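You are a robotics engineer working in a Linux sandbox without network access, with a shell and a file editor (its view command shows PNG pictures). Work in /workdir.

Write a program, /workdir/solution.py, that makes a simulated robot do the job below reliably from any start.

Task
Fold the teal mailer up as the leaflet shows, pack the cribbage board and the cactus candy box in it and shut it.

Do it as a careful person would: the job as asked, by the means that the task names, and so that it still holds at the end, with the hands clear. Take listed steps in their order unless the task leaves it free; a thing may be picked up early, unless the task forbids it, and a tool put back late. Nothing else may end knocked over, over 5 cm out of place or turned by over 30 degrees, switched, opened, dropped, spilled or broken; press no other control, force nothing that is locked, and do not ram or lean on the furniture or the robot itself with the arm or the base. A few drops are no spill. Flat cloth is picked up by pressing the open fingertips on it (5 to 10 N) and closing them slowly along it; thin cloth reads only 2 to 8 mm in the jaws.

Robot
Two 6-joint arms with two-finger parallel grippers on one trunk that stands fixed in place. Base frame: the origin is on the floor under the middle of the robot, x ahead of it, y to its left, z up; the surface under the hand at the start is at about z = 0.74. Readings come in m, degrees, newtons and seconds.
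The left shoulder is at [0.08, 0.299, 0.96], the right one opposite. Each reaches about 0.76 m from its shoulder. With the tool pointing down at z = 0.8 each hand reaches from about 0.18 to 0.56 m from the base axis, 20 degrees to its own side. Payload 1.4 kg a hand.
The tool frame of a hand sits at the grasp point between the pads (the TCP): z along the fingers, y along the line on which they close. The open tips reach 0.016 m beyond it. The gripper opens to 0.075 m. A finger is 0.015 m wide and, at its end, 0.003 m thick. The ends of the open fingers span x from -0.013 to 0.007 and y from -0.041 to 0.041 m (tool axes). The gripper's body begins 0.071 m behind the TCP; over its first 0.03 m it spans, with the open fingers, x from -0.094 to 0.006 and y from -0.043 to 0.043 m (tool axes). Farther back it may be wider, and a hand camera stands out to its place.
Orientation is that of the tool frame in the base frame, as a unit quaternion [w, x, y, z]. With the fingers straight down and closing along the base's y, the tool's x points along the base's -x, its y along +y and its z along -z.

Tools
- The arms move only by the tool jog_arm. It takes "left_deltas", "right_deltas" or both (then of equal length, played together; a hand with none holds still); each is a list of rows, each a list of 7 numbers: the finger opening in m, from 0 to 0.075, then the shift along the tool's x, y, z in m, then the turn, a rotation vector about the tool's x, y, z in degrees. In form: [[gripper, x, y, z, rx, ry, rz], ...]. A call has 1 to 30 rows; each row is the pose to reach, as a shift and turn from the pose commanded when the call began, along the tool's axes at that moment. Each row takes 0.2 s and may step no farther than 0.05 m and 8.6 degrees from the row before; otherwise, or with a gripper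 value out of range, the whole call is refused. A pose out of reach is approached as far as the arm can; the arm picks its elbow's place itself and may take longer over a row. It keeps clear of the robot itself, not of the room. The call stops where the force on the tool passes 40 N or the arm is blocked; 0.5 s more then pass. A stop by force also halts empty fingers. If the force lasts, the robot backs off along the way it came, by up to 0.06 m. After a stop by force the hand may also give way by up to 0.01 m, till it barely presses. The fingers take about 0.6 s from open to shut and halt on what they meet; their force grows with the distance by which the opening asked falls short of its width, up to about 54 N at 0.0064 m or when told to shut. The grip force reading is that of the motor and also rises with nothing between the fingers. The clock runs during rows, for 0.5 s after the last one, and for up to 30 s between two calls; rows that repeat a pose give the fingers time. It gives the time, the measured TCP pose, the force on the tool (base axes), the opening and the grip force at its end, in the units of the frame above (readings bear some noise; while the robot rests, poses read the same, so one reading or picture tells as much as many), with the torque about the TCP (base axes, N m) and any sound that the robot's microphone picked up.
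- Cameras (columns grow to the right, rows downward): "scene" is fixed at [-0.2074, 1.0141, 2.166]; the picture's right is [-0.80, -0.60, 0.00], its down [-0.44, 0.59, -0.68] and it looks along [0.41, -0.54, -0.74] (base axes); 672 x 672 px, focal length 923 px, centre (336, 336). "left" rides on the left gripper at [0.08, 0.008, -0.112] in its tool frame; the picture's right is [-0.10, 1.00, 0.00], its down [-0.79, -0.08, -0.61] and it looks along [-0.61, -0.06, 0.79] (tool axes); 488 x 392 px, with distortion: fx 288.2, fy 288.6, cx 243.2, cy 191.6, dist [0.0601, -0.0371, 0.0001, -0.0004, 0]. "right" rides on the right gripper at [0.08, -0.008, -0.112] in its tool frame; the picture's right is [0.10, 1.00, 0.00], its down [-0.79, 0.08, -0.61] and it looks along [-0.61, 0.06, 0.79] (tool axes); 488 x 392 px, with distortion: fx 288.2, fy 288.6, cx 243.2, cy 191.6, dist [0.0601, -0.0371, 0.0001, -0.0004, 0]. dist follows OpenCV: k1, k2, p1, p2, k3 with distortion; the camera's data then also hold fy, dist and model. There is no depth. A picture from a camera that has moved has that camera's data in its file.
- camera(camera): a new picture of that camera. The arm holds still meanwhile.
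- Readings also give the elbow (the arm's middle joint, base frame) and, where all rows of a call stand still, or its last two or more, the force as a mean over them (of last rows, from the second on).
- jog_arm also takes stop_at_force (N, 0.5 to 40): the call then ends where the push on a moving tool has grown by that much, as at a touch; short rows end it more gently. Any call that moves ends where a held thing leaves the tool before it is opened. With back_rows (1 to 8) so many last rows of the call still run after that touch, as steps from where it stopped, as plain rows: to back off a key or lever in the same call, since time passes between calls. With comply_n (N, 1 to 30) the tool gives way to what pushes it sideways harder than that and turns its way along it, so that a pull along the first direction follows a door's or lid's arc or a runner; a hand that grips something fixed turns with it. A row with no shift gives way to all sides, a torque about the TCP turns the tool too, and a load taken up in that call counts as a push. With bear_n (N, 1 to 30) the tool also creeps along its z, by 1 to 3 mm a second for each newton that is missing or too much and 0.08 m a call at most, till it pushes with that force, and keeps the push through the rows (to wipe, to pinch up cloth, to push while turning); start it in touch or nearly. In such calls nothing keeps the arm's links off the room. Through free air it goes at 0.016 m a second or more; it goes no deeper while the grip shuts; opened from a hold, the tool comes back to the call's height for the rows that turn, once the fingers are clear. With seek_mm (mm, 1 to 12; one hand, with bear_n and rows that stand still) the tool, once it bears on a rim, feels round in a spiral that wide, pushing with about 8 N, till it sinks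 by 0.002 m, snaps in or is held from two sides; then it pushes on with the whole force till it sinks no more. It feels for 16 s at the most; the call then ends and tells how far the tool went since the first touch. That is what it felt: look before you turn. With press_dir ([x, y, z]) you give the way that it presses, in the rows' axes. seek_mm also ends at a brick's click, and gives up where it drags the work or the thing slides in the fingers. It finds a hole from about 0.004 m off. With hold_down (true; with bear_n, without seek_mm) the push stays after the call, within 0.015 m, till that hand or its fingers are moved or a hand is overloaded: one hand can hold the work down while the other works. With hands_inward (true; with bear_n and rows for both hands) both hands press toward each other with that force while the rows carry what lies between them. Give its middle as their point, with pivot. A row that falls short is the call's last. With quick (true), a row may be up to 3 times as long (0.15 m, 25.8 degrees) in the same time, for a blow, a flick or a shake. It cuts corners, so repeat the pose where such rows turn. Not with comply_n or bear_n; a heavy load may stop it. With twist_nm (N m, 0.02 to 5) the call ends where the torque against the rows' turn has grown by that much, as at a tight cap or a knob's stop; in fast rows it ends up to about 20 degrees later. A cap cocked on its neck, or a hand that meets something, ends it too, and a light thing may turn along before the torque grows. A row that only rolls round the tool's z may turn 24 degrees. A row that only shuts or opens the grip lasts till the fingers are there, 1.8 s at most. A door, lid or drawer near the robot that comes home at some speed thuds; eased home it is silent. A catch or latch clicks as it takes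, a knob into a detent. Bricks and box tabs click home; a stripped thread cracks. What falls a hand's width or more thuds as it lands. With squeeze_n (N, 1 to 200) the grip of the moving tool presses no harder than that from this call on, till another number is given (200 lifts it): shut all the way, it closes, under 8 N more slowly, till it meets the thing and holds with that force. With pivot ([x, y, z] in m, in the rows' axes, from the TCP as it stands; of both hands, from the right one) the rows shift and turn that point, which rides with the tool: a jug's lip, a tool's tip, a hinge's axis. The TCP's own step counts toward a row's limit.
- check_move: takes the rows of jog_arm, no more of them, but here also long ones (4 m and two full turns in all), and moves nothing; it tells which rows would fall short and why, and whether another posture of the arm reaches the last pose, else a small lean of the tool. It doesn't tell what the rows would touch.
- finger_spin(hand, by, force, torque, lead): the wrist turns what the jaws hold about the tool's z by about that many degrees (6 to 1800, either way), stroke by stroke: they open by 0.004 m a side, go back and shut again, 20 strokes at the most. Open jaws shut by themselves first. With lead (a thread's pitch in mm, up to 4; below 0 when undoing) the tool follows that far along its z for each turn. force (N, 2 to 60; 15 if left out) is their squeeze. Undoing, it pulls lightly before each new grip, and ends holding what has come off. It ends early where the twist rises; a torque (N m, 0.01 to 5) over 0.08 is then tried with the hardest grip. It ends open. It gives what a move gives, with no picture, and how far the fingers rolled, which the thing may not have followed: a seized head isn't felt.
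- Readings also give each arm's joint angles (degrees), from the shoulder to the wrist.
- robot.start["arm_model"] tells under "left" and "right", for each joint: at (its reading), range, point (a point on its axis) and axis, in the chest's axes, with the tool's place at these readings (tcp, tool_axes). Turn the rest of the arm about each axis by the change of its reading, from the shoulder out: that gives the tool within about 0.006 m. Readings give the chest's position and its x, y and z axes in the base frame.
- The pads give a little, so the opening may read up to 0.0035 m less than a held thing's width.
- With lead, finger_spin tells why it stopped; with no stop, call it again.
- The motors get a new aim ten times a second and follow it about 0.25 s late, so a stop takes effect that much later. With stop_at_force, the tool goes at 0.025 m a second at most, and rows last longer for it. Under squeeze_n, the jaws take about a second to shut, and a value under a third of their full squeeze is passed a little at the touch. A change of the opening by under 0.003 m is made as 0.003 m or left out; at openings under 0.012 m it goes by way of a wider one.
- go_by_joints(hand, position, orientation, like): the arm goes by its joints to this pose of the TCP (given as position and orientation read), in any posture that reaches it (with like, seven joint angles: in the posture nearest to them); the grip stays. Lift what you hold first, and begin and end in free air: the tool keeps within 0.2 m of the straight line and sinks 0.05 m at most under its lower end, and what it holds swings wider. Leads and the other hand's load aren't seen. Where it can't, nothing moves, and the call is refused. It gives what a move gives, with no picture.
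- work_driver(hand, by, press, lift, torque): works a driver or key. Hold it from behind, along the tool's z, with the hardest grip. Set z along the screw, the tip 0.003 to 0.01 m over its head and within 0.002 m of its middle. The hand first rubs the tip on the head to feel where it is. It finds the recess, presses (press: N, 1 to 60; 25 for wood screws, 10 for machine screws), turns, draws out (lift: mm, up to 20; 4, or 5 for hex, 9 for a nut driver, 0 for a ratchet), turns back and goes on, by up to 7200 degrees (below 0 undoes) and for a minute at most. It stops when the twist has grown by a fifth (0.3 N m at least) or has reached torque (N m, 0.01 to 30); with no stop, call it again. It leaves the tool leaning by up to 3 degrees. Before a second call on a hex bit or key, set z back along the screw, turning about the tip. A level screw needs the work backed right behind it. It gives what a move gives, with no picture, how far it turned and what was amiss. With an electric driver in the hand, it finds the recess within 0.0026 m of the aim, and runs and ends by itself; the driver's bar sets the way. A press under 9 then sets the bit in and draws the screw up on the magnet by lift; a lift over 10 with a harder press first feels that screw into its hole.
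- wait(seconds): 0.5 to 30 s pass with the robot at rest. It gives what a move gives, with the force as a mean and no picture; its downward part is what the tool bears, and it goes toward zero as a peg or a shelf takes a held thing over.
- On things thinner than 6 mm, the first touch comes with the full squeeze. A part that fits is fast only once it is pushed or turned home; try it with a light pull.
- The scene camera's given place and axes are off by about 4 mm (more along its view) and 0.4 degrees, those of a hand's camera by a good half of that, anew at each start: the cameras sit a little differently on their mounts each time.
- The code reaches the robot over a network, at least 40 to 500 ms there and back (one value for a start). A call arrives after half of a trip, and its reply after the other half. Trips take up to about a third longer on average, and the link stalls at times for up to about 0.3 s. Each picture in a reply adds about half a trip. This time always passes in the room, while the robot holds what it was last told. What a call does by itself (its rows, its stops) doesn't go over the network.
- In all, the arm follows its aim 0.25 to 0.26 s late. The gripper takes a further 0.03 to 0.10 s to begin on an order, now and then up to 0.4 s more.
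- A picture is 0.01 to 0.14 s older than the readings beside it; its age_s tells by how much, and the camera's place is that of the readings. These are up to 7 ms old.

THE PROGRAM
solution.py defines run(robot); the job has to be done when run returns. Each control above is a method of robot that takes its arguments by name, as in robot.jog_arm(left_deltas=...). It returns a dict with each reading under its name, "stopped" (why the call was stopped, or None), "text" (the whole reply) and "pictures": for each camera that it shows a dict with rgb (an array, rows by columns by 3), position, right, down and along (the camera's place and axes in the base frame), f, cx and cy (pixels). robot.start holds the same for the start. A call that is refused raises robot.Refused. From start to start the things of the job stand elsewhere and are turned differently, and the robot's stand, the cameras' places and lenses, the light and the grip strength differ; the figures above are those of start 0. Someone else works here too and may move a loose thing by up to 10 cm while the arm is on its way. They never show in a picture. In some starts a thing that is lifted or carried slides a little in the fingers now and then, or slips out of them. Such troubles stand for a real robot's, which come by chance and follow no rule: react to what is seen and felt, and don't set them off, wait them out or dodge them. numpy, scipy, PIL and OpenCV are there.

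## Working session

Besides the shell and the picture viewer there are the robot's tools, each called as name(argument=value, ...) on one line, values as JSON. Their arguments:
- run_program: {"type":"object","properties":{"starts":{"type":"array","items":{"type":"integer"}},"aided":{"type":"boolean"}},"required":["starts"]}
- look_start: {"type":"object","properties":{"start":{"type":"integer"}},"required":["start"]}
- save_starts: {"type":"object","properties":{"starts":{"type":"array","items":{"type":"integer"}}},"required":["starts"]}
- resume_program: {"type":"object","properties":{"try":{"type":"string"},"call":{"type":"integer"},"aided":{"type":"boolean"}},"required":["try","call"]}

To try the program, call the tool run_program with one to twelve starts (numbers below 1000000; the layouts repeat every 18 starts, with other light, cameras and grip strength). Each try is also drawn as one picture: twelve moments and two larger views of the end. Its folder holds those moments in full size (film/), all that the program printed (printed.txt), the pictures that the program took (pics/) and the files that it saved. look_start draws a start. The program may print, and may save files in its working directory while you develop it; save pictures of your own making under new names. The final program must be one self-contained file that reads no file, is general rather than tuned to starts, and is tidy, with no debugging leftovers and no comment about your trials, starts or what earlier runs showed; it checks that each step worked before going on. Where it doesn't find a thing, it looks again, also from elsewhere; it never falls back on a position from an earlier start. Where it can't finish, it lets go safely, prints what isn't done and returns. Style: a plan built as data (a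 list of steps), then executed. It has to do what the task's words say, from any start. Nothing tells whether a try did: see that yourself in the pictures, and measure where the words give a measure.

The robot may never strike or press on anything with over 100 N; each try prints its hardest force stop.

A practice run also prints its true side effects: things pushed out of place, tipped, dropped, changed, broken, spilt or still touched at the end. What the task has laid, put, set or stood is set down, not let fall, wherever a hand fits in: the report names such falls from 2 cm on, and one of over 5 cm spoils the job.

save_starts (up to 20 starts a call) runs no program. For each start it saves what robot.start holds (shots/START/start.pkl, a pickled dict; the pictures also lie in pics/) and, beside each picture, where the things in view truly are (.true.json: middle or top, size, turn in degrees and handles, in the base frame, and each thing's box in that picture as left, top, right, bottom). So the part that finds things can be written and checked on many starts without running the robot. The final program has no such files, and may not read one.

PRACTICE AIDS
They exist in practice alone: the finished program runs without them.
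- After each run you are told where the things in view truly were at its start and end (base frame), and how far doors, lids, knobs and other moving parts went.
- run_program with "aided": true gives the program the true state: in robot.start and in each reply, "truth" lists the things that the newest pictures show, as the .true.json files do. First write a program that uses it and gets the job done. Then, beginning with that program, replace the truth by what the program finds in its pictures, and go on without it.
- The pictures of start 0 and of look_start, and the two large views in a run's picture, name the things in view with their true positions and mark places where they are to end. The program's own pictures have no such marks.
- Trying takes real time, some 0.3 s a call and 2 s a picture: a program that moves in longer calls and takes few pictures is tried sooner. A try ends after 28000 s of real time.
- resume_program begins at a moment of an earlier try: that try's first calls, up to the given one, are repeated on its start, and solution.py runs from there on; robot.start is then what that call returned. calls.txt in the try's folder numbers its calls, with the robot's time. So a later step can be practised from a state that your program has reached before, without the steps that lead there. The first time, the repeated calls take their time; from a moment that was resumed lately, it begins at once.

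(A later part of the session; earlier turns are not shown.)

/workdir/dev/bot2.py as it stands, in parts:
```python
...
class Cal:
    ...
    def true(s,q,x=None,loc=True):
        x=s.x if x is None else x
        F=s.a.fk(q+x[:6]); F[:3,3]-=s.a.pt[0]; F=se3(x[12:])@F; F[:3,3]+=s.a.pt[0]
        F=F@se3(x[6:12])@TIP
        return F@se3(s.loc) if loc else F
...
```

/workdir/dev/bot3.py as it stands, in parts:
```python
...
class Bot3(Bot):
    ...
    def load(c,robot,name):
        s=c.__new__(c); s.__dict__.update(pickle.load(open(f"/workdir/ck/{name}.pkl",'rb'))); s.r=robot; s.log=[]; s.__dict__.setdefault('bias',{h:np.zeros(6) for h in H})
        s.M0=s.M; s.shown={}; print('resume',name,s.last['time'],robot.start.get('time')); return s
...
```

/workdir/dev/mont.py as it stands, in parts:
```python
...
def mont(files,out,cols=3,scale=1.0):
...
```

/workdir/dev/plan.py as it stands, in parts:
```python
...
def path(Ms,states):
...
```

```bash
cd /workdir && cat dev/plan.py dev/hand.py dev/mont.py dev/top.py; cat solution.py; ls runs | tail -5; du -sh runs; cat shots/11/pics/000_scene.true.json | head -c 3500
```

```text
import numpy as np, pickle, cv2
from kin import *; from card import PAN,frames; from hand import *
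from scipy.spatial import ConvexHull, cKDTree
from functools import lru_cache
rad=np.radians; TIP=T(None,[0,0,.016]); H=('left','right')
_st=pickle.load(open('/workdir/shots/0/start.pkl','rb')); ARM={h:Arm(_st,h) for h in H}
KJ=np.array([80,80,80,10,10,10.])
def ori(az,lx=0,ly=0): return rv(rad([-ly,lx,0]))@tool((0,0,-1),(np.cos(rad(az)),np.sin(rad(az)),0))
def pose(p,o,off=(0,0,0)): return T(ori(*o),np.array(p,float)/1000)@T(None,-np.array(off,float)/1000)
def surf(v,step):
    out=[v]
    for t in ConvexHull(v).simplices:
        a,b,c=v[t]; n=int(np.ceil(max(np.linalg.norm(b-a),np.linalg.norm(c-a),np.linalg.norm(c-b))/step))
        i,j=np.meshgrid(np.arange(n+1),np.arange(n+1)); k=i+j<=n; out.append(a+np.outer(i[k],b-a)/n+np.outer(j[k],c-a)/n)
    p=np.concatenate(out); _,i=np.unique(np.round(p/step*1.3),axis=0,return_index=True); return np.r_[v,p[i]]
@lru_cache(None)
def cloud(g,h):
    P=hand_parts(g/1000,h); pts=[surf(v,.004 if k[0]=='f' and k[2] in'01' else .008) for k,v in P.items()]
    return np.concatenate(pts),np.concatenate([[k]*len(p) for k,p in zip(P,pts)])
EDG={}
for n,p in PAN.items():
    e=np.roll(p['poly'],-1,0)-p['poly']; nn=np.c_[e[:,1],-e[:,0]]; nn/=np.linalg.norm(nn,axis=1)[:,None]; EDG[n]=(nn,(p['poly']*nn).sum(1))
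def panel_dist(P,F):
    D=[]
    for n,f in F.items():
        L=(P-f[:3,3])@f[:3,:3]; d2=(L[:,:2]@EDG[n][0].T-EDG[n][1]).max(1); dz=np.abs(L[:,2]-.0015)-.0015
        D.append(np.hypot(np.maximum(d2,0),np.maximum(dz,0))+np.minimum(np.maximum(d2,dz),0))
    D.append(P[:,2]); return np.array(D)
def capsules(h,q):
    M,J,p=ARM[h].fk(q,True); A=J[3:].T; G=M@TIP; up=np.cross(A[2],p[3]-p[2]); up/=np.linalg.norm(up); ln=lambda a,b,r,n:[(*(a+(b-a)*t),r) for t in np.linspace(0,1,n)]
    s=A[4]*np.sign(A[4]@(p[4]-p[5]))
    return np.array(ln(p[1],p[2],.045,6)+ln(p[2]-up*.05,p[3],.04,9)+ln(p[3]-A[3]*.015,p[3]+A[3]*.015,.042,2)+ln(p[4]+s*.015,p[4]+s*.035,.04,2))
def solve(h,G,q=None):
    q1,e=ARM[h].ik(G@inv(TIP),q,n=40)
    if e>1e-3 and q is not None: q1,e=ARM[h].ik(G@inv(TIP),None,n=40)
    return q1,e
def margin(h,q): l=ARM[h].lim; return np.degrees(np.minimum(q-l[:,0],l[:,1]-q))
def stand_dist(P,x0=.475,y0=-.04):
    u=np.array([np.sin(rad(35)),np.cos(rad(35))]); v=P[:,[0,2]]-[x0,.74]; d=np.c_[v@[-u[1],u[0]],v@u-.36,P[:,1]-y0]
    return np.linalg.norm(np.maximum(d,0),axis=1)+np.minimum(d.max(1),0)
def check(M,ang,hands,qs=None):
    """hands: {h:(pose in box frame, gap mm, force in box frame)} -> dict of (value, what)"""
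    F=frames(ang); names=list(F)+['table']; r={}; W={}; qs={} if qs is None else qs
    for h,(G,g,Fo) in hands.items():
        c,lab=cloud(int(g),h); P=c@G[:3,:3].T+G[:3,3]; far=np.linalg.norm(c,axis=1) if g<10 else -c[:,2]
        D=panel_dist(P,F)*1000; k=far>.012 if not np.any(Fo) or g>10 else far>.024; need=np.minimum(far*1000/60,1)[k]; S=D[:,k]/need; i,j=np.unravel_index(S.argmin(),S.shape)
        r[h[0]+'card']=(S[i,j],f'{lab[k][j]}/{names[i]}'); r[h[0]+'pen']=(np.maximum(10-S.min(0),0).mean(),'')
        q,e=solve(h,M@G,qs.get(h)); qs[h]=q
        Mq,J,_=ARM[h].fk(q,True); Jt=J[:3]+np.cross(J[3:].T,Mq[:3,2]*.016).T; qc=q+Jt.T@(M[:3,:3]@np.array(Fo,float))/KJ
        m=np.minimum(margin(h,q),margin(h,qc)); m[2]=min(m[2],np.degrees(min(q[2],qc[2]))-25); r[h[0]+'joint']=(m.min()-e*1000,f'J{m.argmin()+1}')
        r[h[0]+'flex']=(25-np.degrees(np.abs(qc-q)[3:]).max(),'')
        Gc=ARM[h].fk(qc)@TIP; Pw=np.r_[P@M[:3,:3].T+M[:3,3],(c@Gc[:3,:3].T+Gc[:3,3])[far>.05]][::2]; cap=np.r_[capsules(h,q),capsules(h,qc)]; W[h]=(Pw,cap)
        A=np.r_[np.c_[Pw,np.zeros(len(Pw))],cap[np.r_[6:19,25:38]]]
        r[h[0]+'shelf']=((np.hypot(np.maximum(A[:,0]-.14,0),np.maximum(np.abs(A[:,2]-.87)-.025,0))-A[:,3]).min()*1000,'')
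        r[h[0]+'stand']=((stand_dist(A[:,:3])-A[:,3]).min()*1000,'')
        cb=(cap[6:19,:3]-M[:3,3])@M[:3,:3]; Dc=(panel_dist(cb,F)-cap[6:19,3])*1000; r[h[0]+'arm']=(Dc.min(),names[Dc.min(1).argmin()])
    if len(W)==2:
        (a,ca),(b,cb)=W.values(); ta,tb=cKDTree(a),cKDTree(b)
        d=[ta.query(b,distance_upper_bound=.06)[0].min(),(ta.query(cb[:,:3])[0]-cb[:,3]).min(),(tb.query(ca[:,:3])[0]-ca[:,3]).min(),(np.linalg.norm(ca[:,None,:3]-cb[None,:,:3],axis=2)-ca[:,None,3]-cb[None,:,3]).min()]
        r['hands']=(min(min(d),.06)*1000,['hh','hL-aR','hR-aL','aa'][int(np.argmin(d))])
    return r
WANT=dict(flex=10,card=12,joint=10,shelf=25,arm=20,ands=22,stand=20)
def path(Ms,states):
    worst={}; cost=0
    for M in Ms:
        qs={}
        for k,(ang,hands) in enumerate(states):
            for n,(v,w) in check(M,ang,hands,qs).items():
                if n[1:]=='pen': cost+=v*20; continue
                cost+=max(0,1-v/WANT[n[1:]])**2 if v>-WANT[n[1:]] else 4-v/WANT[n[1:]]
                if n not in worst or v<worst[n][0]: worst[n]=(v,w,k)
    return cost,worst
def report(w): return ' '.join(f'{n}={v:.0f}({t}@{k})' for n,(v,t,k) in w.items() if v<2*WANT[n[1:]])
def optimise(Ms,make,x0,sd,reg=.02,n=250,seed=0):
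    rng=np.random.default_rng(seed); x0=np.array(x0,float); sd=np.array(sd,float)
    f=lambda x:path(Ms,make(x))[0]+reg*(((x-x0)/sd)**2).sum(); x=x0.copy(); c=f(x); s=.6
    for i in range(n):
        y=x+s*sd*rng.normal(size=len(x))*(rng.random(len(x))<.5); d=f(y)
        if d<c: x,c=y,d; s=min(1,s*1.4)
        else: s=max(.08,s*.96)
    x=np.round(x); c,w=path(Ms,make(x)); print(x.astype(int).tolist(),round(c,2),report(w),flush=True); return x
def boxpose(x,y,yaw): return T(Rz(yaw),(x,y,.74))
def at(ang,n,x,y,z=0): return (frames(ang)[n]@[x/1000,y/1000,z/1000,1])[:3]*1000
def draw(M,states,out='/workdir/pics/a.png',views=((0,0),(90,0),(0,89)),sc=.75):
    rows=[]
    for az,el in views:
        V=Rx(el-90)@Rz(-az); row=[]
        for ang,hands in states:
            im=np.full((330,400,3),235,np.uint8); items=[]
            for n,f in frames(ang).items():
                p=PAN[n]['poly']; items.append((np.r_[np.c_[p,0*p[:,0]],np.c_[p,0*p[:,0]+.003]]@f[:3,:3].T+f[:3,3],(150,150,40)))
            for h,(G,g,_) in hands.items():
                col=(90,90,220) if h=='left' else (220,120,90); q,_=solve(h,M@G); Mi=inv(M)
                items+=[(v@G[:3,:3].T+G[:3,3],col) for v in hand_parts(g/1000,h).values()]+[(v@Mi[:3,:3].T+Mi[:3,3],col) for k,v in arm_parts(ARM[h],q).items() if k[0]=='j']
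            for v,col in sorted([(v@V.T,c) for v,c in items],key=lambda t:t[0][:,2].mean()):
                hull=cv2.convexHull(np.c_[200+v[:,0]*1000*sc,(300 if el<45 else 190)-v[:,1]*1000*sc].astype(np.int32)); o=im.copy(); cv2.fillPoly(o,[hull],col); im=cv2.addWeighted(o,.55,im,.45,0); cv2.polylines(im,[hull],True,(30,30,30),1)
            row.append(im)
        rows.append(np.hstack(row))
    cv2.imwrite(out,np.vstack(rows))
def multi(Ms,make,x0s,sd,n=200,reg=.02):
    import os,sys
    for k in(0,1):
        if os.fork()==0:
            for x0 in x0s[k::2]: optimise(Ms,make,x0,sd,reg,n)
    os.wait(); os.wait()
def corner(o,d,gap=0,soft=.15):
    v=ori(*o).T@np.array(d,float); v/=np.linalg.norm(v)
    return np.array([7*np.clip(v[0]/soft,-1,1),(gap/2+3)*np.clip(v[1]/soft,-1,1),0])
def cpose(p,o,d,gap=0): return pose(p,o,corner(o,d,gap))
def report(w): return ' '.join(f'{n}={v:.0f}({t}@{k})' for n,(v,t,k) in w.items() if v<1.4*WANT[n[1:]])
A=np.array
def contact(ang,n,E,u,o,s=15):
    f=frames(ang)[n]; e=at(ang,n,*E); nz=f[:3,2]; a=ori(*o)[:,2]; uu=f[:3,:2]@A(u,float)
    return pose(e+s*(a if a@nz<0 else uu),o,corner(o,nz)),nz
def holder(p,o,F=15): return (cpose(p,o,(0,0,-1)),0,(0,0,-F))
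def pusher(ang,n,E,u,o,s=15,T=3): G,nz=contact(ang,n,E,u,o,s); return (G,0,nz*T)
import numpy as np
from kin import *
def boxv(x,y,z): return np.array([(a,b,c) for a in x for b in y for c in z],float)
def cyl(a,b,r,n=10):
    a=np.array(a,float);b=np.array(b,float); d=(b-a)/np.linalg.norm(b-a); u=np.cross(d,[.3,.5,.8]); u/=np.linalg.norm(u); v=np.cross(d,u)
    ring=r*(np.outer(np.cos(np.arange(n)*2*np.pi/n),u)+np.outer(np.sin(np.arange(n)*2*np.pi/n),v)); return np.r_[a+ring,b+ring]
SEC=[(0,-7,7,3),(-25,-20,7,6),(-50,-48,7,13),(-72,-92,7,26),(-86,-92,7,26)]
def hand_parts(gap,h):
    """convex pieces in the fingertip frame, m"""
    P={}
    for s in(1,-1):
        for k,(a,b) in enumerate(zip(SEC,SEC[1:])):
            P[f"f{'+' if s>0 else '-'}{k}"]=np.concatenate([boxv(c[1:3],(s*gap*500,s*(gap*500+c[3])),c[:1]) for c in(a,b)])
    P['rail']=boxv((-94,6),(-43,43),(-87,-108))
    P['body']=cyl((-44,0,-100),(-44,0,-215),32)
    c=8 if h=='left' else -8
    P['stalk']=cyl((-20,c,-135),(80,c,-135),6,6)
    P['cam']=boxv((66,98),(c-15,c+15),(-122,-152))
    return {k:v/1000 for k,v in P.items()}
def arm_parts(arm,q):
    M,J,p=arm.fk(q,True); A=J[3:].T
    up=np.cross(A[2],p[3]-p[2]); up/=np.linalg.norm(up)
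    return dict(upper=cyl(p[1],p[2],.042),elbow=cyl(p[2]-A[2]*.05,p[2]+A[2]*.05,.042),fore=cyl(p[2]-up*.05,p[3],.036),j4=cyl(p[3]-A[3]*.04,p[3]+A[3]*.04,.035),j5=cyl(p[4],p[4]+A[4]*np.sign(A[4]@(p[4]-p[5]))*.055,.036))
import sys,glob,os
from PIL import Image,ImageDraw
def mont(files,out,cols=3,scale=1.0):
    ims=[Image.open(f).convert('RGB') for f in files]
    w=int(488*scale);h=int(392*scale)
    if all(i.size[0]==i.size[1] for i in ims): h=w
    W=Image.new('RGB',(w*cols,h*((len(ims)+cols-1)//cols)))
    for k,(i,f) in enumerate(zip(ims,files)):
        s=min(w/i.size[0],h/i.size[1]); i=i.resize((int(i.size[0]*s),int(i.size[1]*s)),Image.LANCZOS)
        ImageDraw.Draw(i).text((3,3),os.path.basename(f)[:-4],fill=(255,255,0))
        W.paste(i,(w*(k%cols),h*(k//cols)))
    W.save(out)
if __name__=='__main__':
    # mont.py run first last cols scale [pattern]
    d=sorted(glob.glob(f'/workdir/runs/{sys.argv[1]}*'))[-1]
    a,b=int(sys.argv[2]),int(sys.argv[3])
    pat=sys.argv[6] if len(sys.argv)>6 else ''
    fs=[f for f in sorted(glob.glob(d+'/pics/*.png')) if a<=int(os.path.basename(f).split('_')[0])<=b and pat in os.path.basename(f)]
    print(len(fs),[os.path.basename(f)[:-4] for f in fs])
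    mont(fs,'/workdir/pics/m.png',int(sys.argv[4]),float(sys.argv[5]))
import numpy as np, cv2, pickle, sys
from vis0 import *
def top(d,z=.74,s=400):
    X,Y=np.meshgrid(np.linspace(1.0,0,s),np.linspace(.7,-.8,int(s*1.5)),indexing='ij')
    uv=project(d,campose(d),np.c_[X.ravel(),Y.ravel(),np.full(X.size,z)]).reshape(*X.shape,2).astype(np.float32)
    im=cv2.remap(d['rgb'],uv[...,0],uv[...,1],cv2.INTER_LINEAR)
    for x in np.arange(.1,1,.1):
        for y in np.arange(-.7,.7,.1): cv2.circle(im,(int((.7-y)*s),int((1-x)*s)),2 if abs(x-.5)<.01 or abs(y)<.01 else 1,(255,0,0),-1)
    return im
if __name__=='__main__':
    ims=[]
    for k in map(int,sys.argv[1:]):
        im=top(pickle.load(open(f'/workdir/shots/{k}/start.pkl','rb'))['pictures']['scene']); cv2.putText(im,str(k),(5,25),0,.9,(255,255,0),2); ims.append(im)
    cv2.imwrite('/workdir/pics/m.png',np.vstack([np.hstack(ims[i:i+3]) for i in range(0,len(ims),3)])[...,::-1])
import sys; sys.path.insert(0,'/workdir/dev')
from ops import *
@guarded
def run(robot):
    b=Bot3.load(robot,'t2'); Q=b.Q
    crease_flap(b,L); crease_more(b,L); shut_lid(b,L)
086_start11
087_start11
088_start11
089_start11
090_start11
886M	runs
{"time_s": 0.0, "things": [{"name": "teal mailer", "centre": [0.408, 0.015, 0.741], "size": [0.176, 0.103, 0.003], "yaw": -99.0, "tilt": 0, "foot_top_z": [0.74, 0.743], "box": [290, 230, 366, 299]}, {"name": "cribbage board", "centre": [0.529, 0.264, 0.748], "size": [0.115, 0.042, 0.017], "yaw": 51.0, "tilt": 0, "foot_top_z": [0.74, 0.757]}, {"name": "teal mailer inside", "top": [0.412, 0.014, 0.743], "size": [0.132, 0.076], "yaw": -99.0}, {"name": "cactus candy box", "centre": [0.23, -0.163, 0.749], "size": [0.095, 0.055, 0.019], "yaw": 91.0, "tilt": 0, "foot_top_z": [0.74, 0.759], "box": [248, 327, 300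, 384]}, {"name": "teal mailer right front ear", "centre": [0.31, -0.079, 0.741], "handles": [[0.311, -0.096, 0.741]], "moves": "turns", "axis": [-0.99, 0.16, 0.0], "pivot": [0.312, -0.056, 0.741], "now": -0.0, "shut_open": [90.0, 0.0], "box": [279, 298, 316, 322]}, {"name": "teal mailer right outer wall", "centre": [0.389, -0.104, 0.741], "moves": "turns", "axis": [-0.99, 0.16, 0.0], "pivot": [0.394, -0.073, 0.741], "now": -0.0, "shut_open": [90.0, 0.0], "box": [312, 288, 378, 325]}, {"name": "teal mailer right wall top", "centre": [0.383, -0.138, 0.741], "moves": "turns", "axis": [-0.99, 0.16, 0.0], "pivot": [0.384, -0.135, 0.741], "now": -0.0, "shut_open": [90.0, 0.0], "box": [323, 312, 376, 326]}, {"name": "teal mailer right inner wall", "centre": [0.378, -0.172, 0.741], "handles": [[0.374, -0.195, 0.741]], "moves": "turns", "axis": [-0.99, 0.16, 0.0], "pivot": [0.383, -0.141, 0.741], "now": -0.0, "shut_open": [90.0, 0.0], "box": [324, 314, 386, 352]}, {"name": "teal mailer front wall", "centre": [0.326, 0.028, 0.741], "moves": "turns", "axis": [0.16, 0.99, 0.0], "pivot": [0.357, 0.023, 0.741], "now": 0.0, "shut_open": [90.0, 0.0], "box": [259, 241, 312, 306]}, {"name": "teal mailer right back ear", "centre": [0.471, -0.104, 0.741], "handles": [[0.465, -0.12, 0.741]], "moves": "turns", "axis": [-0.99, 0.16, 0.0], "pivot": [0.477, -0.082, 0.741], "now": 0.0, "shut_open": [90.0, 0.0], "box": [367, 280, 400, 304]}, {"name": "teal mailer back wall", "centre": [0.49, 0.001, 0.741], "moves": "turns", "axis": [-0.16, -0.99, 0.0], "pivot": [0.459, 0.007, 0.741], "now": -0.0, "shut_open": [90.0, 0.0], "box": [340, 225, 398, 287]}, {"name": "teal mailer left front ear", "centre": [0.344, 0.134, 0.741], "handles": [[0.351, 0.15, 0.741]], "moves": "turns", "axis": [0.99, -0.16,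 0.0], "pivot": [0.339, 0.112, 0.741], "now": -0.0, "shut_open": [90.0, 0.0], "box": [259, 227, 289, 246]}, {"name": "teal mailer right lid wing", "centre": [0.554, -0.11, 0.741], "handles": [[0.56, -0.134, 0.741]], "moves": "turns", "axis": [-0.99, 0.16, 0.0], "pivot": [0.556, -0.087, 0.741], "now": 0.0, "shut_open": [90.0, 0.0], "box": [397, 268, 444, 293]}, {"name": "teal mailer left outer wall", "centre": [0.427, 0.133, 0.741], "moves": "turns", "axis": [0.99, -0.16, 0.0], "pivot": [0.422, 0.102, 0.741], "now": -0.0, "shut_open": [90.0, 0.0], "box": [282, 217, 339, 240]}, {"name": "teal mailer lid", "centre": [0.57, -0.011, 0.741], "moves": "turns", "axis": [-0.16, -0.99, 0.0], "pivot": [0.521, -0.003, 0.741], "now": -0.0, "shut_open": [90.0, 0.0], "box": [371, 219, 445, 278]}, {"name": "teal mailer left back ear", "centre": [0.505, 0.108, 0.741], "handles": [[0.504, 0.125, 0.741]], "moves": "turns", "axis": [0.99, -0.16, 0.0], "pivot": [0.504, 0.085, 0.741], "now": 0.0, "shut_open": [90.0, 0.0], "box": [336, 213, 368, 231]}]}
```

```bash
cd /workdir; ls runs/090_start11 runs/090_start11/pics | head -150 | tr '\n' ' '; python3 - <<'E'
import pickle
s=pickle.load(open('/workdir/shots/11/start.pkl','rb'))
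print(s.keys()); print(s['text'][:1500])
print({k:v for k,v in s['pictures']['left'].items() if k!='rgb'})
print({k:v for k,v in s['pictures']['scene'].items() if k!='rgb'})
print(s['arm_model']['left'])
E
```

```text
runs/090_start11: calls.txt film film.png fit044.png fit045.png pics printed.txt solution.py  runs/090_start11/pics: 442_left.json 442_left.png 444_left.json 444_left.png 460_left.json 460_left.png 464_left.json 464_left.png 466_left.json 466_left.png 469_left.json 469_left.png 471_left.json 471_left.png 477_left.json 477_left.png dict_keys(['stopped', 'text', 'time', 'left_position', 'left_orientation', 'left_wrist_force', 'left_torque', 'left_finger_gap', 'left_finger_force', 'left_joint angles', 'left_elbow', 'right_position', 'right_orientation', 'right_wrist_force', 'right_torque', 'right_finger_gap', 'right_finger_force', 'right_joint angles', 'right_elbow', 'chest position', 'chest axes', 'pictures', 'arm_model'])
time: 0.0
left_position: [0.2541, 0.4806, 0.9871]
left_orientation: [0.003, -0.003, 1.0, 0.003]
left_wrist_force: [0.5, -0.4, -0.5]
left_torque: [0.02, 0.03, 0.03]
left_finger_gap: 0.075
left_finger_force: 0.1
left_joint angles: [-37.2, 5.4, 0.0, 97.2, 77.0, 90.0, -36.9]
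left_elbow: [0.0961, 0.3272, 1.2229]
right_position: [0.3183, -0.097, 0.9536]
right_orientation: [0.001, -0.002, 1.0, 0.005]
right_wrist_force: [0.4, 0.6, -0.4]
right_torque: [0.02, 0.01, 0.01]
right_finger_gap: 0.075
right_finger_force: 0.0
right_joint angles: [33.7, 20.1, 0.0, 86.9, 72.6, 89.6, 33.5]
right_elbow: [0.152, -0.2391, 1.208]
chest position: [0.0001, -0.0001, 0.9599]
chest axes: [[1.0, 0.0, 0.0], [0.0, 1.0, 0.0], [0.0, 0.0, 1.0]]
{'position': array([0.1731, 0.487 , 1.0984]), 'right': array([0.0944, 0.9955, 0.0055]), 'down': array([ 0.784 , -0.0778,  0.6158]), 'along': array([ 0.6136, -0.0538, -0.7879]), 'f': 288.2, 'cx': 243.2, 'cy': 191.6, 'fy': 288.6, 'dist': array([ 0.0601, -0.0371,  0.0001, -0.0004,  0.    ]), 'model': 'radial', 'age_s': 0.043}
{'position': array([ 0.0495, -0.8006,  1.5335]), 'right': array([ 0.9053, -0.4248,  0.    ]), 'down': array([-0.3181, -0.6779, -0.6627]), 'along': array([ 0.2815,  0.6   , -0.7489]), 'f': 611.7, 'cx': 336.0, 'cy': 336.0, 'age_s': 0.048}
{'at': [-37.21, 5.45, 0.0, 97.2, 76.96, 90.03, -36.9], 'range': [[-148.0, 173.0], [-88.0, 118.0], [0.0, 0.0], [2.0, 175.0], [-88.0, 88.0], [2.0, 178.0], [-118.0, 118.0]], 'point': [[0.06, 0.3, -0.0409], [0.0759, 0.3121, 0.0], [0.0759, 0.3121, 0.0], [0.0959, 0.3272, 0.2628], [0.2968, 0.4797, 0.2677], [0.3286, 0.5039, 0.194], [0.2973, 0.4802, 0.1584]], 'axis': [[0.0, 0.0, -1.0], [-0.6047, 0.7964, 0.0], [0.0, 0.0, 0.0], [-0.6047, 0.7964, 0.0], [-0.6047, 0.7964, 0.0], [0.7964, 0.6047, 0.0069], [-0.0052, -0.0046, 1.0]], 'slides': [False, False, False, False, False, False, False], 'tcp': [0.254, 0.4806, 0.0272], 'tool_axes': [[-1.0, -0.0054, -0.0052], [-0.0055, 1.0, 0.0046], [0.0052, 0.0046, -1.0]]}
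```

View /workdir/shots/11/pics/000_scene.png

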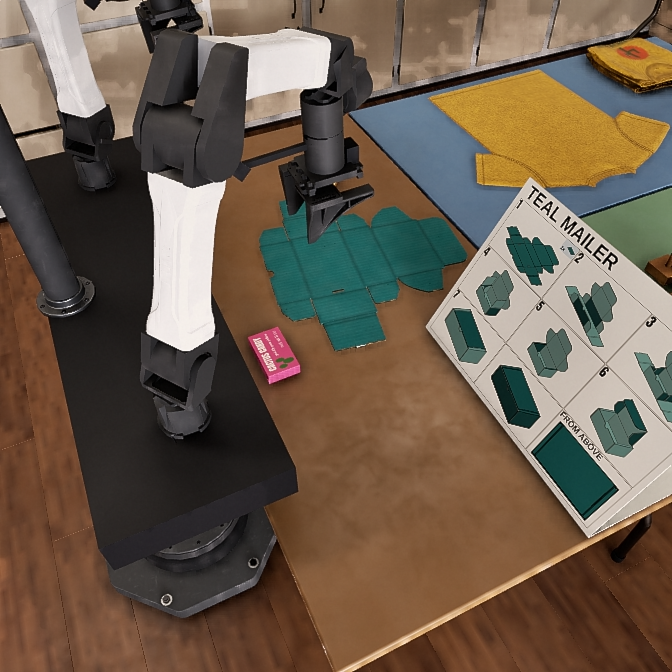

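```bash
cd /workdir && python3 - <<'E'
import sys; sys.path.insert(0,'dev')
from mont import mont
mont([f'shots/{k}/pics/000_scene.png' for k in range(18)],'pics/m.png',6,.66)
E
```

```text
(no output)
```

View /workdir/pics/m.png

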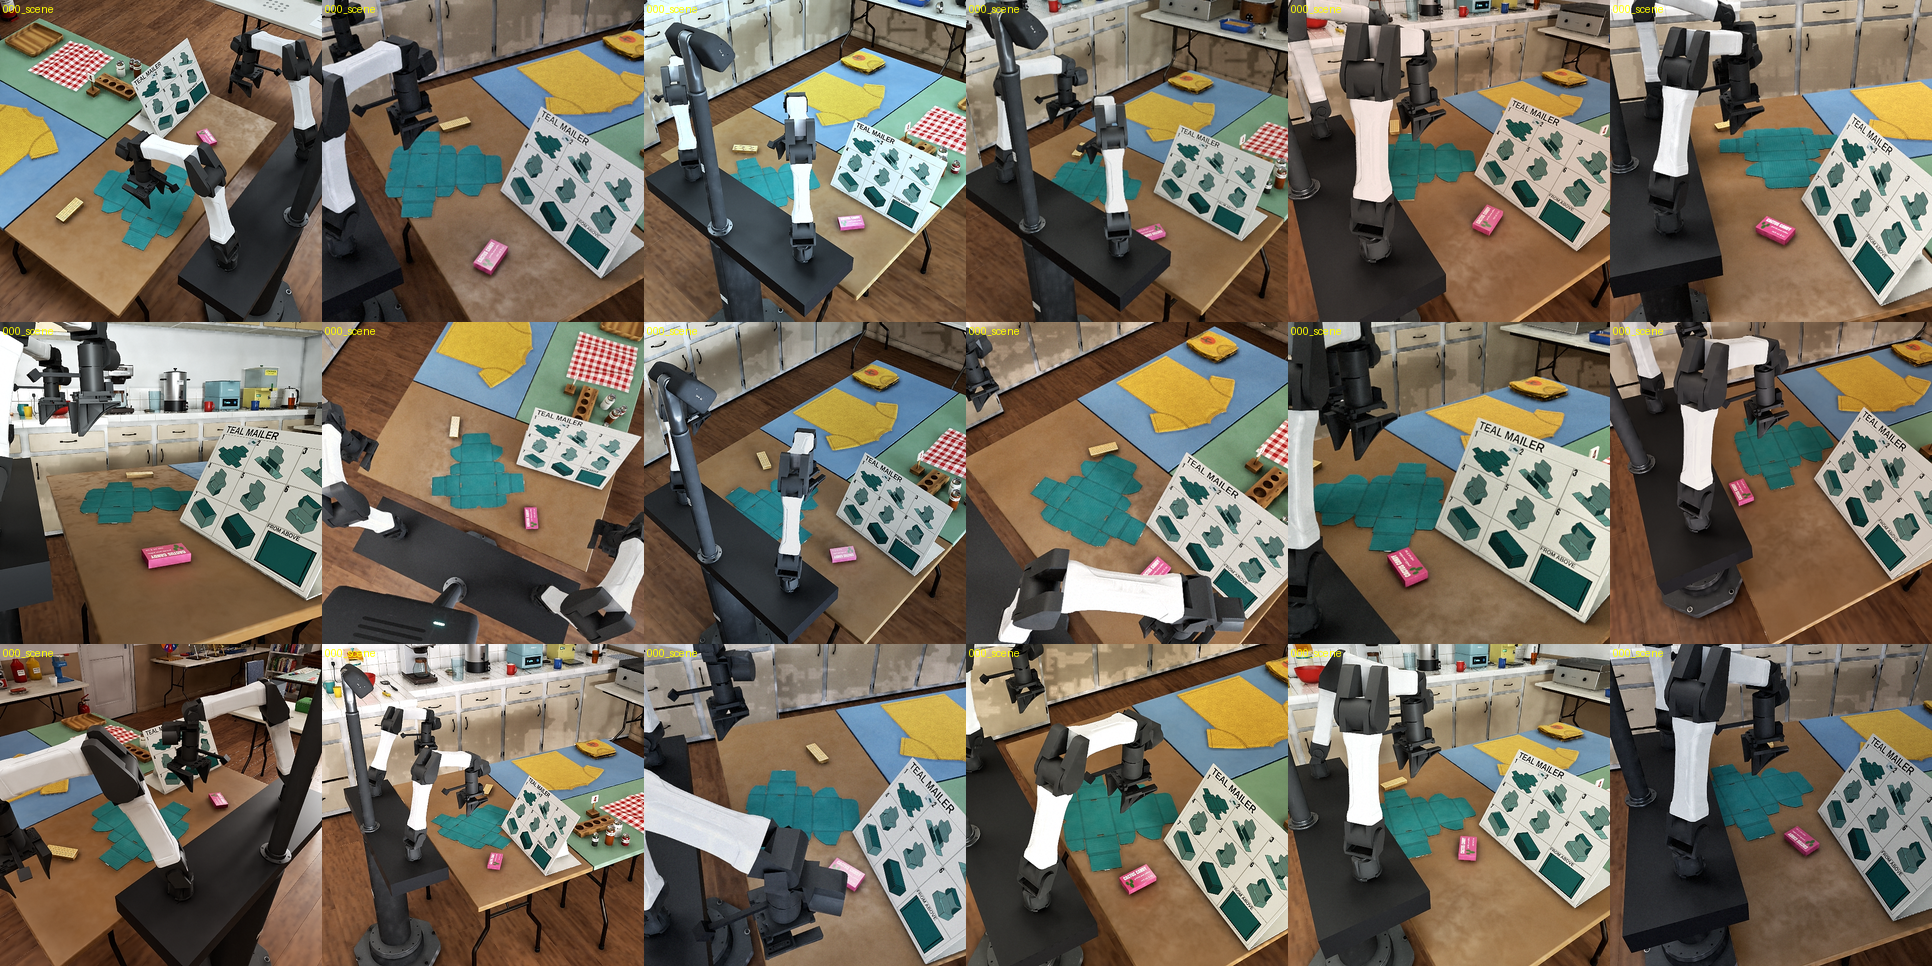

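save_starts(starts=[18,19,20,21,22,23,24,25,26,27,28,29,30,31,32,33,34,35])

```text
shots/18: start.pkl, pics/000_scene.true.json, pics/000_right.true.json, pics/000_left.true.json
shots/19: start.pkl, pics/000_scene.true.json, pics/000_right.true.json, pics/000_left.true.json
shots/20: start.pkl, pics/000_scene.true.json, pics/000_right.true.json, pics/000_left.true.json
shots/21: start.pkl, pics/000_scene.true.json, pics/000_right.true.json, pics/000_left.true.json
shots/22: start.pkl, pics/000_scene.true.json, pics/000_right.true.json, pics/000_left.true.json
shots/23: start.pkl, pics/000_scene.true.json, pics/000_right.true.json, pics/000_left.true.json
shots/24: start.pkl, pics/000_scene.true.json, pics/000_right.true.json, pics/000_left.true.json
shots/25: start.pkl, pics/000_scene.true.json, pics/000_right.true.json, pics/000_left.true.json
shots/26: start.pkl, pics/000_scene.true.json, pics/000_right.true.json, pics/000_left.true.json
shots/27: start.pkl, pics/000_scene.true.json, pics/000_right.true.json, pics/000_left.true.json
shots/28: start.pkl, pics/000_scene.true.json, pics/000_right.true.json, pics/000_left.true.json
shots/29: start.pkl, pics/000_scene.true.json, pics/000_right.true.json, pics/000_left.true.json
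shots/30: start.pkl, pics/000_scene.true.json, pics/000_right.true.json, pics/000_left.true.json
shots/31: start.pkl, pics/000_scene.true.json, pics/000_right.true.json, pics/000_left.true.json
shots/32: start.pkl, pics/000_scene.true.json, pics/000_right.true.json, pics/000_left.true.json
shots/33: start.pkl, pics/000_scene.true.json, pics/000_right.true.json, pics/000_left.true.json
shots/34: start.pkl, pics/000_scene.true.json, pics/000_right.true.json, pics/000_left.true.json
shots/35: start.pkl, pics/000_scene.true.json, pics/000_right.true.json, pics/000_left.true.json
```

```bash
cd /workdir && python3 - <<'E'
import json,pickle,numpy as np
for k in list(range(0,36)):
    T={}
    for c in('scene','left','right'):
        for t in json.load(open(f'shots/{k}/pics/000_{c}.true.json'))['things']: T[t['name']]=t
    s=pickle.load(open(f'shots/{k}/start.pkl','rb'))
    if k%18<6: print(k,[(n[:6],T[n]['centre'][:2],T[n].get('yaw')) for n in T if not n.startswith('teal mailer ') ],s['left_position'],s['pictures']['scene']['position'],s['pictures']['left']['f'])
E
python3 - <<'E'
import sys; sys.path.insert(0,'/workdir/dev')
from mont import mont
mont([f'/workdir/shots/{k}/pics/000_left.png' for k in (0,1,2,3,4,5,18,19,20,21,22,23)],'/workdir/pics/m.png',6,.66)
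E
```

```text
0 [('teal m', [0.438, 0.17], -80.0), ('cribba', [0.697, 0.408], -89.0), ('cactus', [0.48, -0.247], 151.0)] [0.3649, 0.284, 0.9521] [-0.2074  1.0141  2.166 ] 288.2
1 [('teal m', [0.398, -0.004], -119.0), ('cribba', [0.611, 0.167], 176.0), ('cactus', [0.41, -0.441], 29.0)] [0.2825, 0.4363, 0.9508] [ 0.0132 -1.0925  1.7312] 288.2
2 [('teal m', [0.257, 0.151], -120.0), ('cribba', [0.412, 0.395], 127.0), ('cactus', [0.369, -0.272], -40.0)] [0.195, 0.5243, 0.9849] [-0.6409 -0.9436  2.0164] 288.2
3 [('teal m', [0.34, 0.192], -153.0), ('cribba', [0.514, 0.361], -156.0), ('cactus', [0.281, -0.259], 154.0)] [0.3068, 0.2491, 1.0158] [-0.6937 -1.0037  1.8629] 288.2
4 [('teal m', [0.313, 0.138], -118.0), ('cribba', [0.38, 0.414], -111.0), ('cactus', [0.4, -0.275], 27.0)] [0.2784, 0.2783, 0.9875] [-0.0151 -0.7354  1.3897] 288.2
5 [('teal m', [0.484, 0.18], 169.0), ('cribba', [0.334, 0.357], -169.0), ('cactus', [0.335, -0.272], -49.0)] [0.2899, 0.269, 0.9518] [ 0.0799 -1.146   1.5711] 288.2
18 [('teal m', [0.438, 0.17], -80.0), ('cribba', [0.697, 0.409], -89.0), ('cactus', [0.48, -0.247], 151.0), ('mailer', [0.739, -0.325], -90.0)] [0.2147, 0.5121, 1.0236] [-0.0699 -0.6023  1.9983] 288.2
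19 [('teal m', [0.398, -0.004], -119.0), ('cribba', [0.611, 0.167], 176.0), ('cactus', [0.41, -0.442], 29.0)] [0.2833, 0.4351, 0.9967] [-0.1189 -1.477   1.8446] 288.2
20 [('teal m', [0.257, 0.151], -120.0), ('cribba', [0.412, 0.395], 127.0), ('cactus', [0.369, -0.272], -40.0), ('mailer', [0.589, -0.275], -90.0)] [0.1919, 0.5232, 1.0089] [-9.0000e-04  1.4390e-01  1.8648e+00] 288.2
21 [('teal m', [0.34, 0.192], -153.0), ('cribba', [0.514, 0.361], -156.0), ('cactus', [0.28, -0.259], 154.0), ('mailer', [0.577, -0.32], -93.0)] [0.3159, 0.3053, 0.9946] [-0.6705 -0.9954  1.8953] 288.2
22 [('teal m', [0.313, 0.138], -118.0), ('cribba', [0.38, 0.414], -112.0), ('cactus', [0.4, -0.275], 27.0)] [0.287, 0.2695, 1.0238] [ 0.134  -1.2122  1.2961] 288.2
23 [('teal m', [0.484, 0.18], 169.0), ('cribba', [0.334, 0.357], -169.0), ('cactus', [0.335, -0.272], -49.0)] [0.3144, 0.237, 0.9968] [-0.3573 -1.0599  1.2879] 288.2
```

View /workdir/pics/m.png

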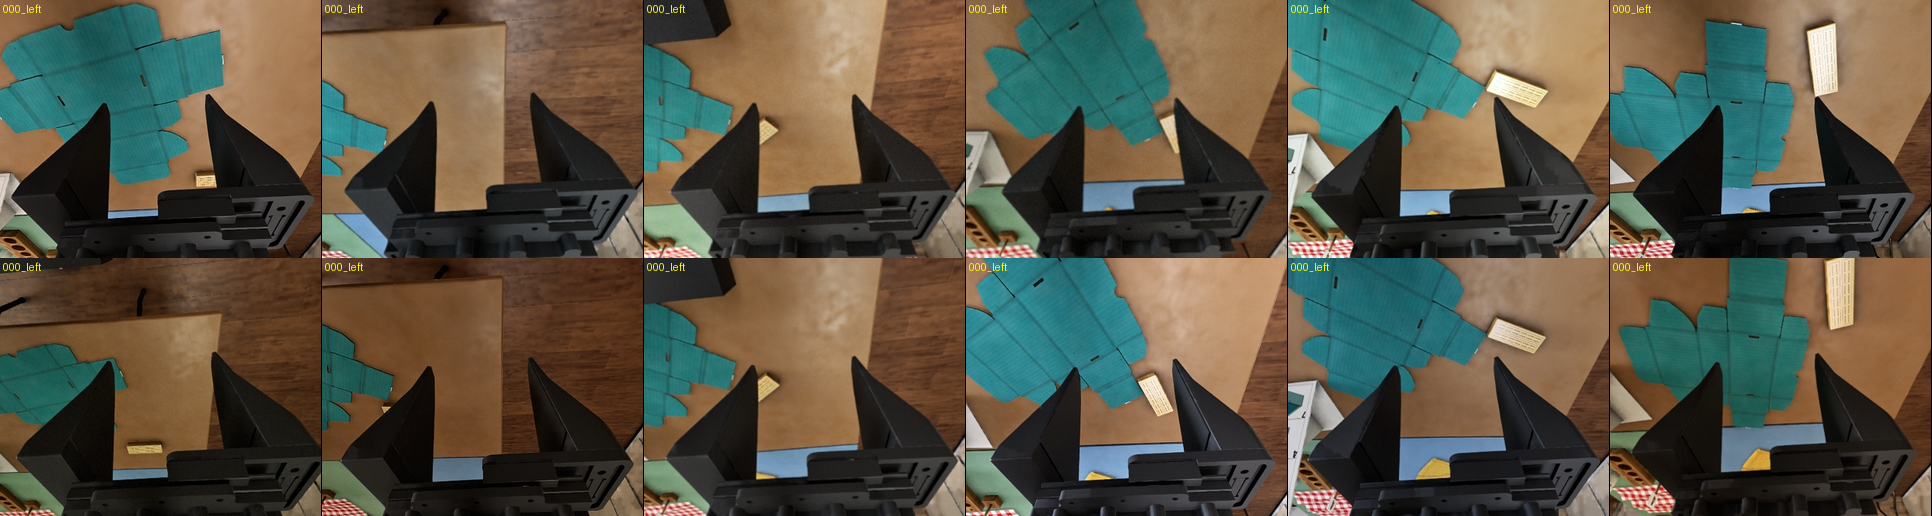

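```bash
cd /workdir && for r in 035 041 047 048 054 061 072 078 081 082 085 090; do echo $r $(ls runs/${r}*/pics/*.png | xargs -n1 basename | sed 's/.png//' | tr '\n' ' '); done
```

```text
035 017_right 020_left 023_left 038_left 051_left 065_left 079_left 080_scene 094_left 095_scene
041 097_scene 109_left 113_right 119_scene 121_left 124_scene 125_left 129_scene 134_scene 135_right
047 161_scene 166_left 168_left 175_scene 181_left 182_scene
048 097_scene 107_left 118_left 121_left 123_right 133_left 143_left 145_left 152_scene 158_left 159_scene
054 197_left 203_left 208_left 211_right 213_right 217_right 230_right 232_right 236_right 244_right 245_scene 247_right 250_right 255_right 259_right 264_right
061 162_scene 165_left 170_left 173_right 175_right 180_right 189_right 191_right 195_right 203_right 209_scene 211_left 217_right 220_right 226_right 230_right 234_right 240_left
072 242_left 254_right 258_right 268_left 271_left 275_left 283_left 285_left 289_left 296_scene 298_left 301_left 306_left 310_left 314_left 324_scene
078 326_scene 334_right 363_right 367_right 370_left 372_left 376_left
081 365_right 369_right 372_left 374_left 381_left
082 394_right 397_left 402_left 405_right 407_right 414_right 426_left
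085 429_left 431_left 435_left 440_left
090 442_left 444_left 460_left 464_left 466_left 469_left 471_left 477_left
```

```bash
cd /workdir && python3 - <<'E'
import sys,glob; sys.path.insert(0,'/workdir/dev')
from mont import mont
L='035/094_left 048/143_left 048/158_left 054/197_left 054/211_right 054/230_right 061/165_left 061/203_right 072/268_left 072/298_left 078/363_right 082/394_right 085/429_left 085/440_left 090/444_left 090/477_left'.split()
mont([glob.glob(f'runs/{l[:3]}*/pics/{l[4:]}.png')[0] for l in L],'/workdir/pics/m.png',4,1)
E
```

```text
(no output)
```

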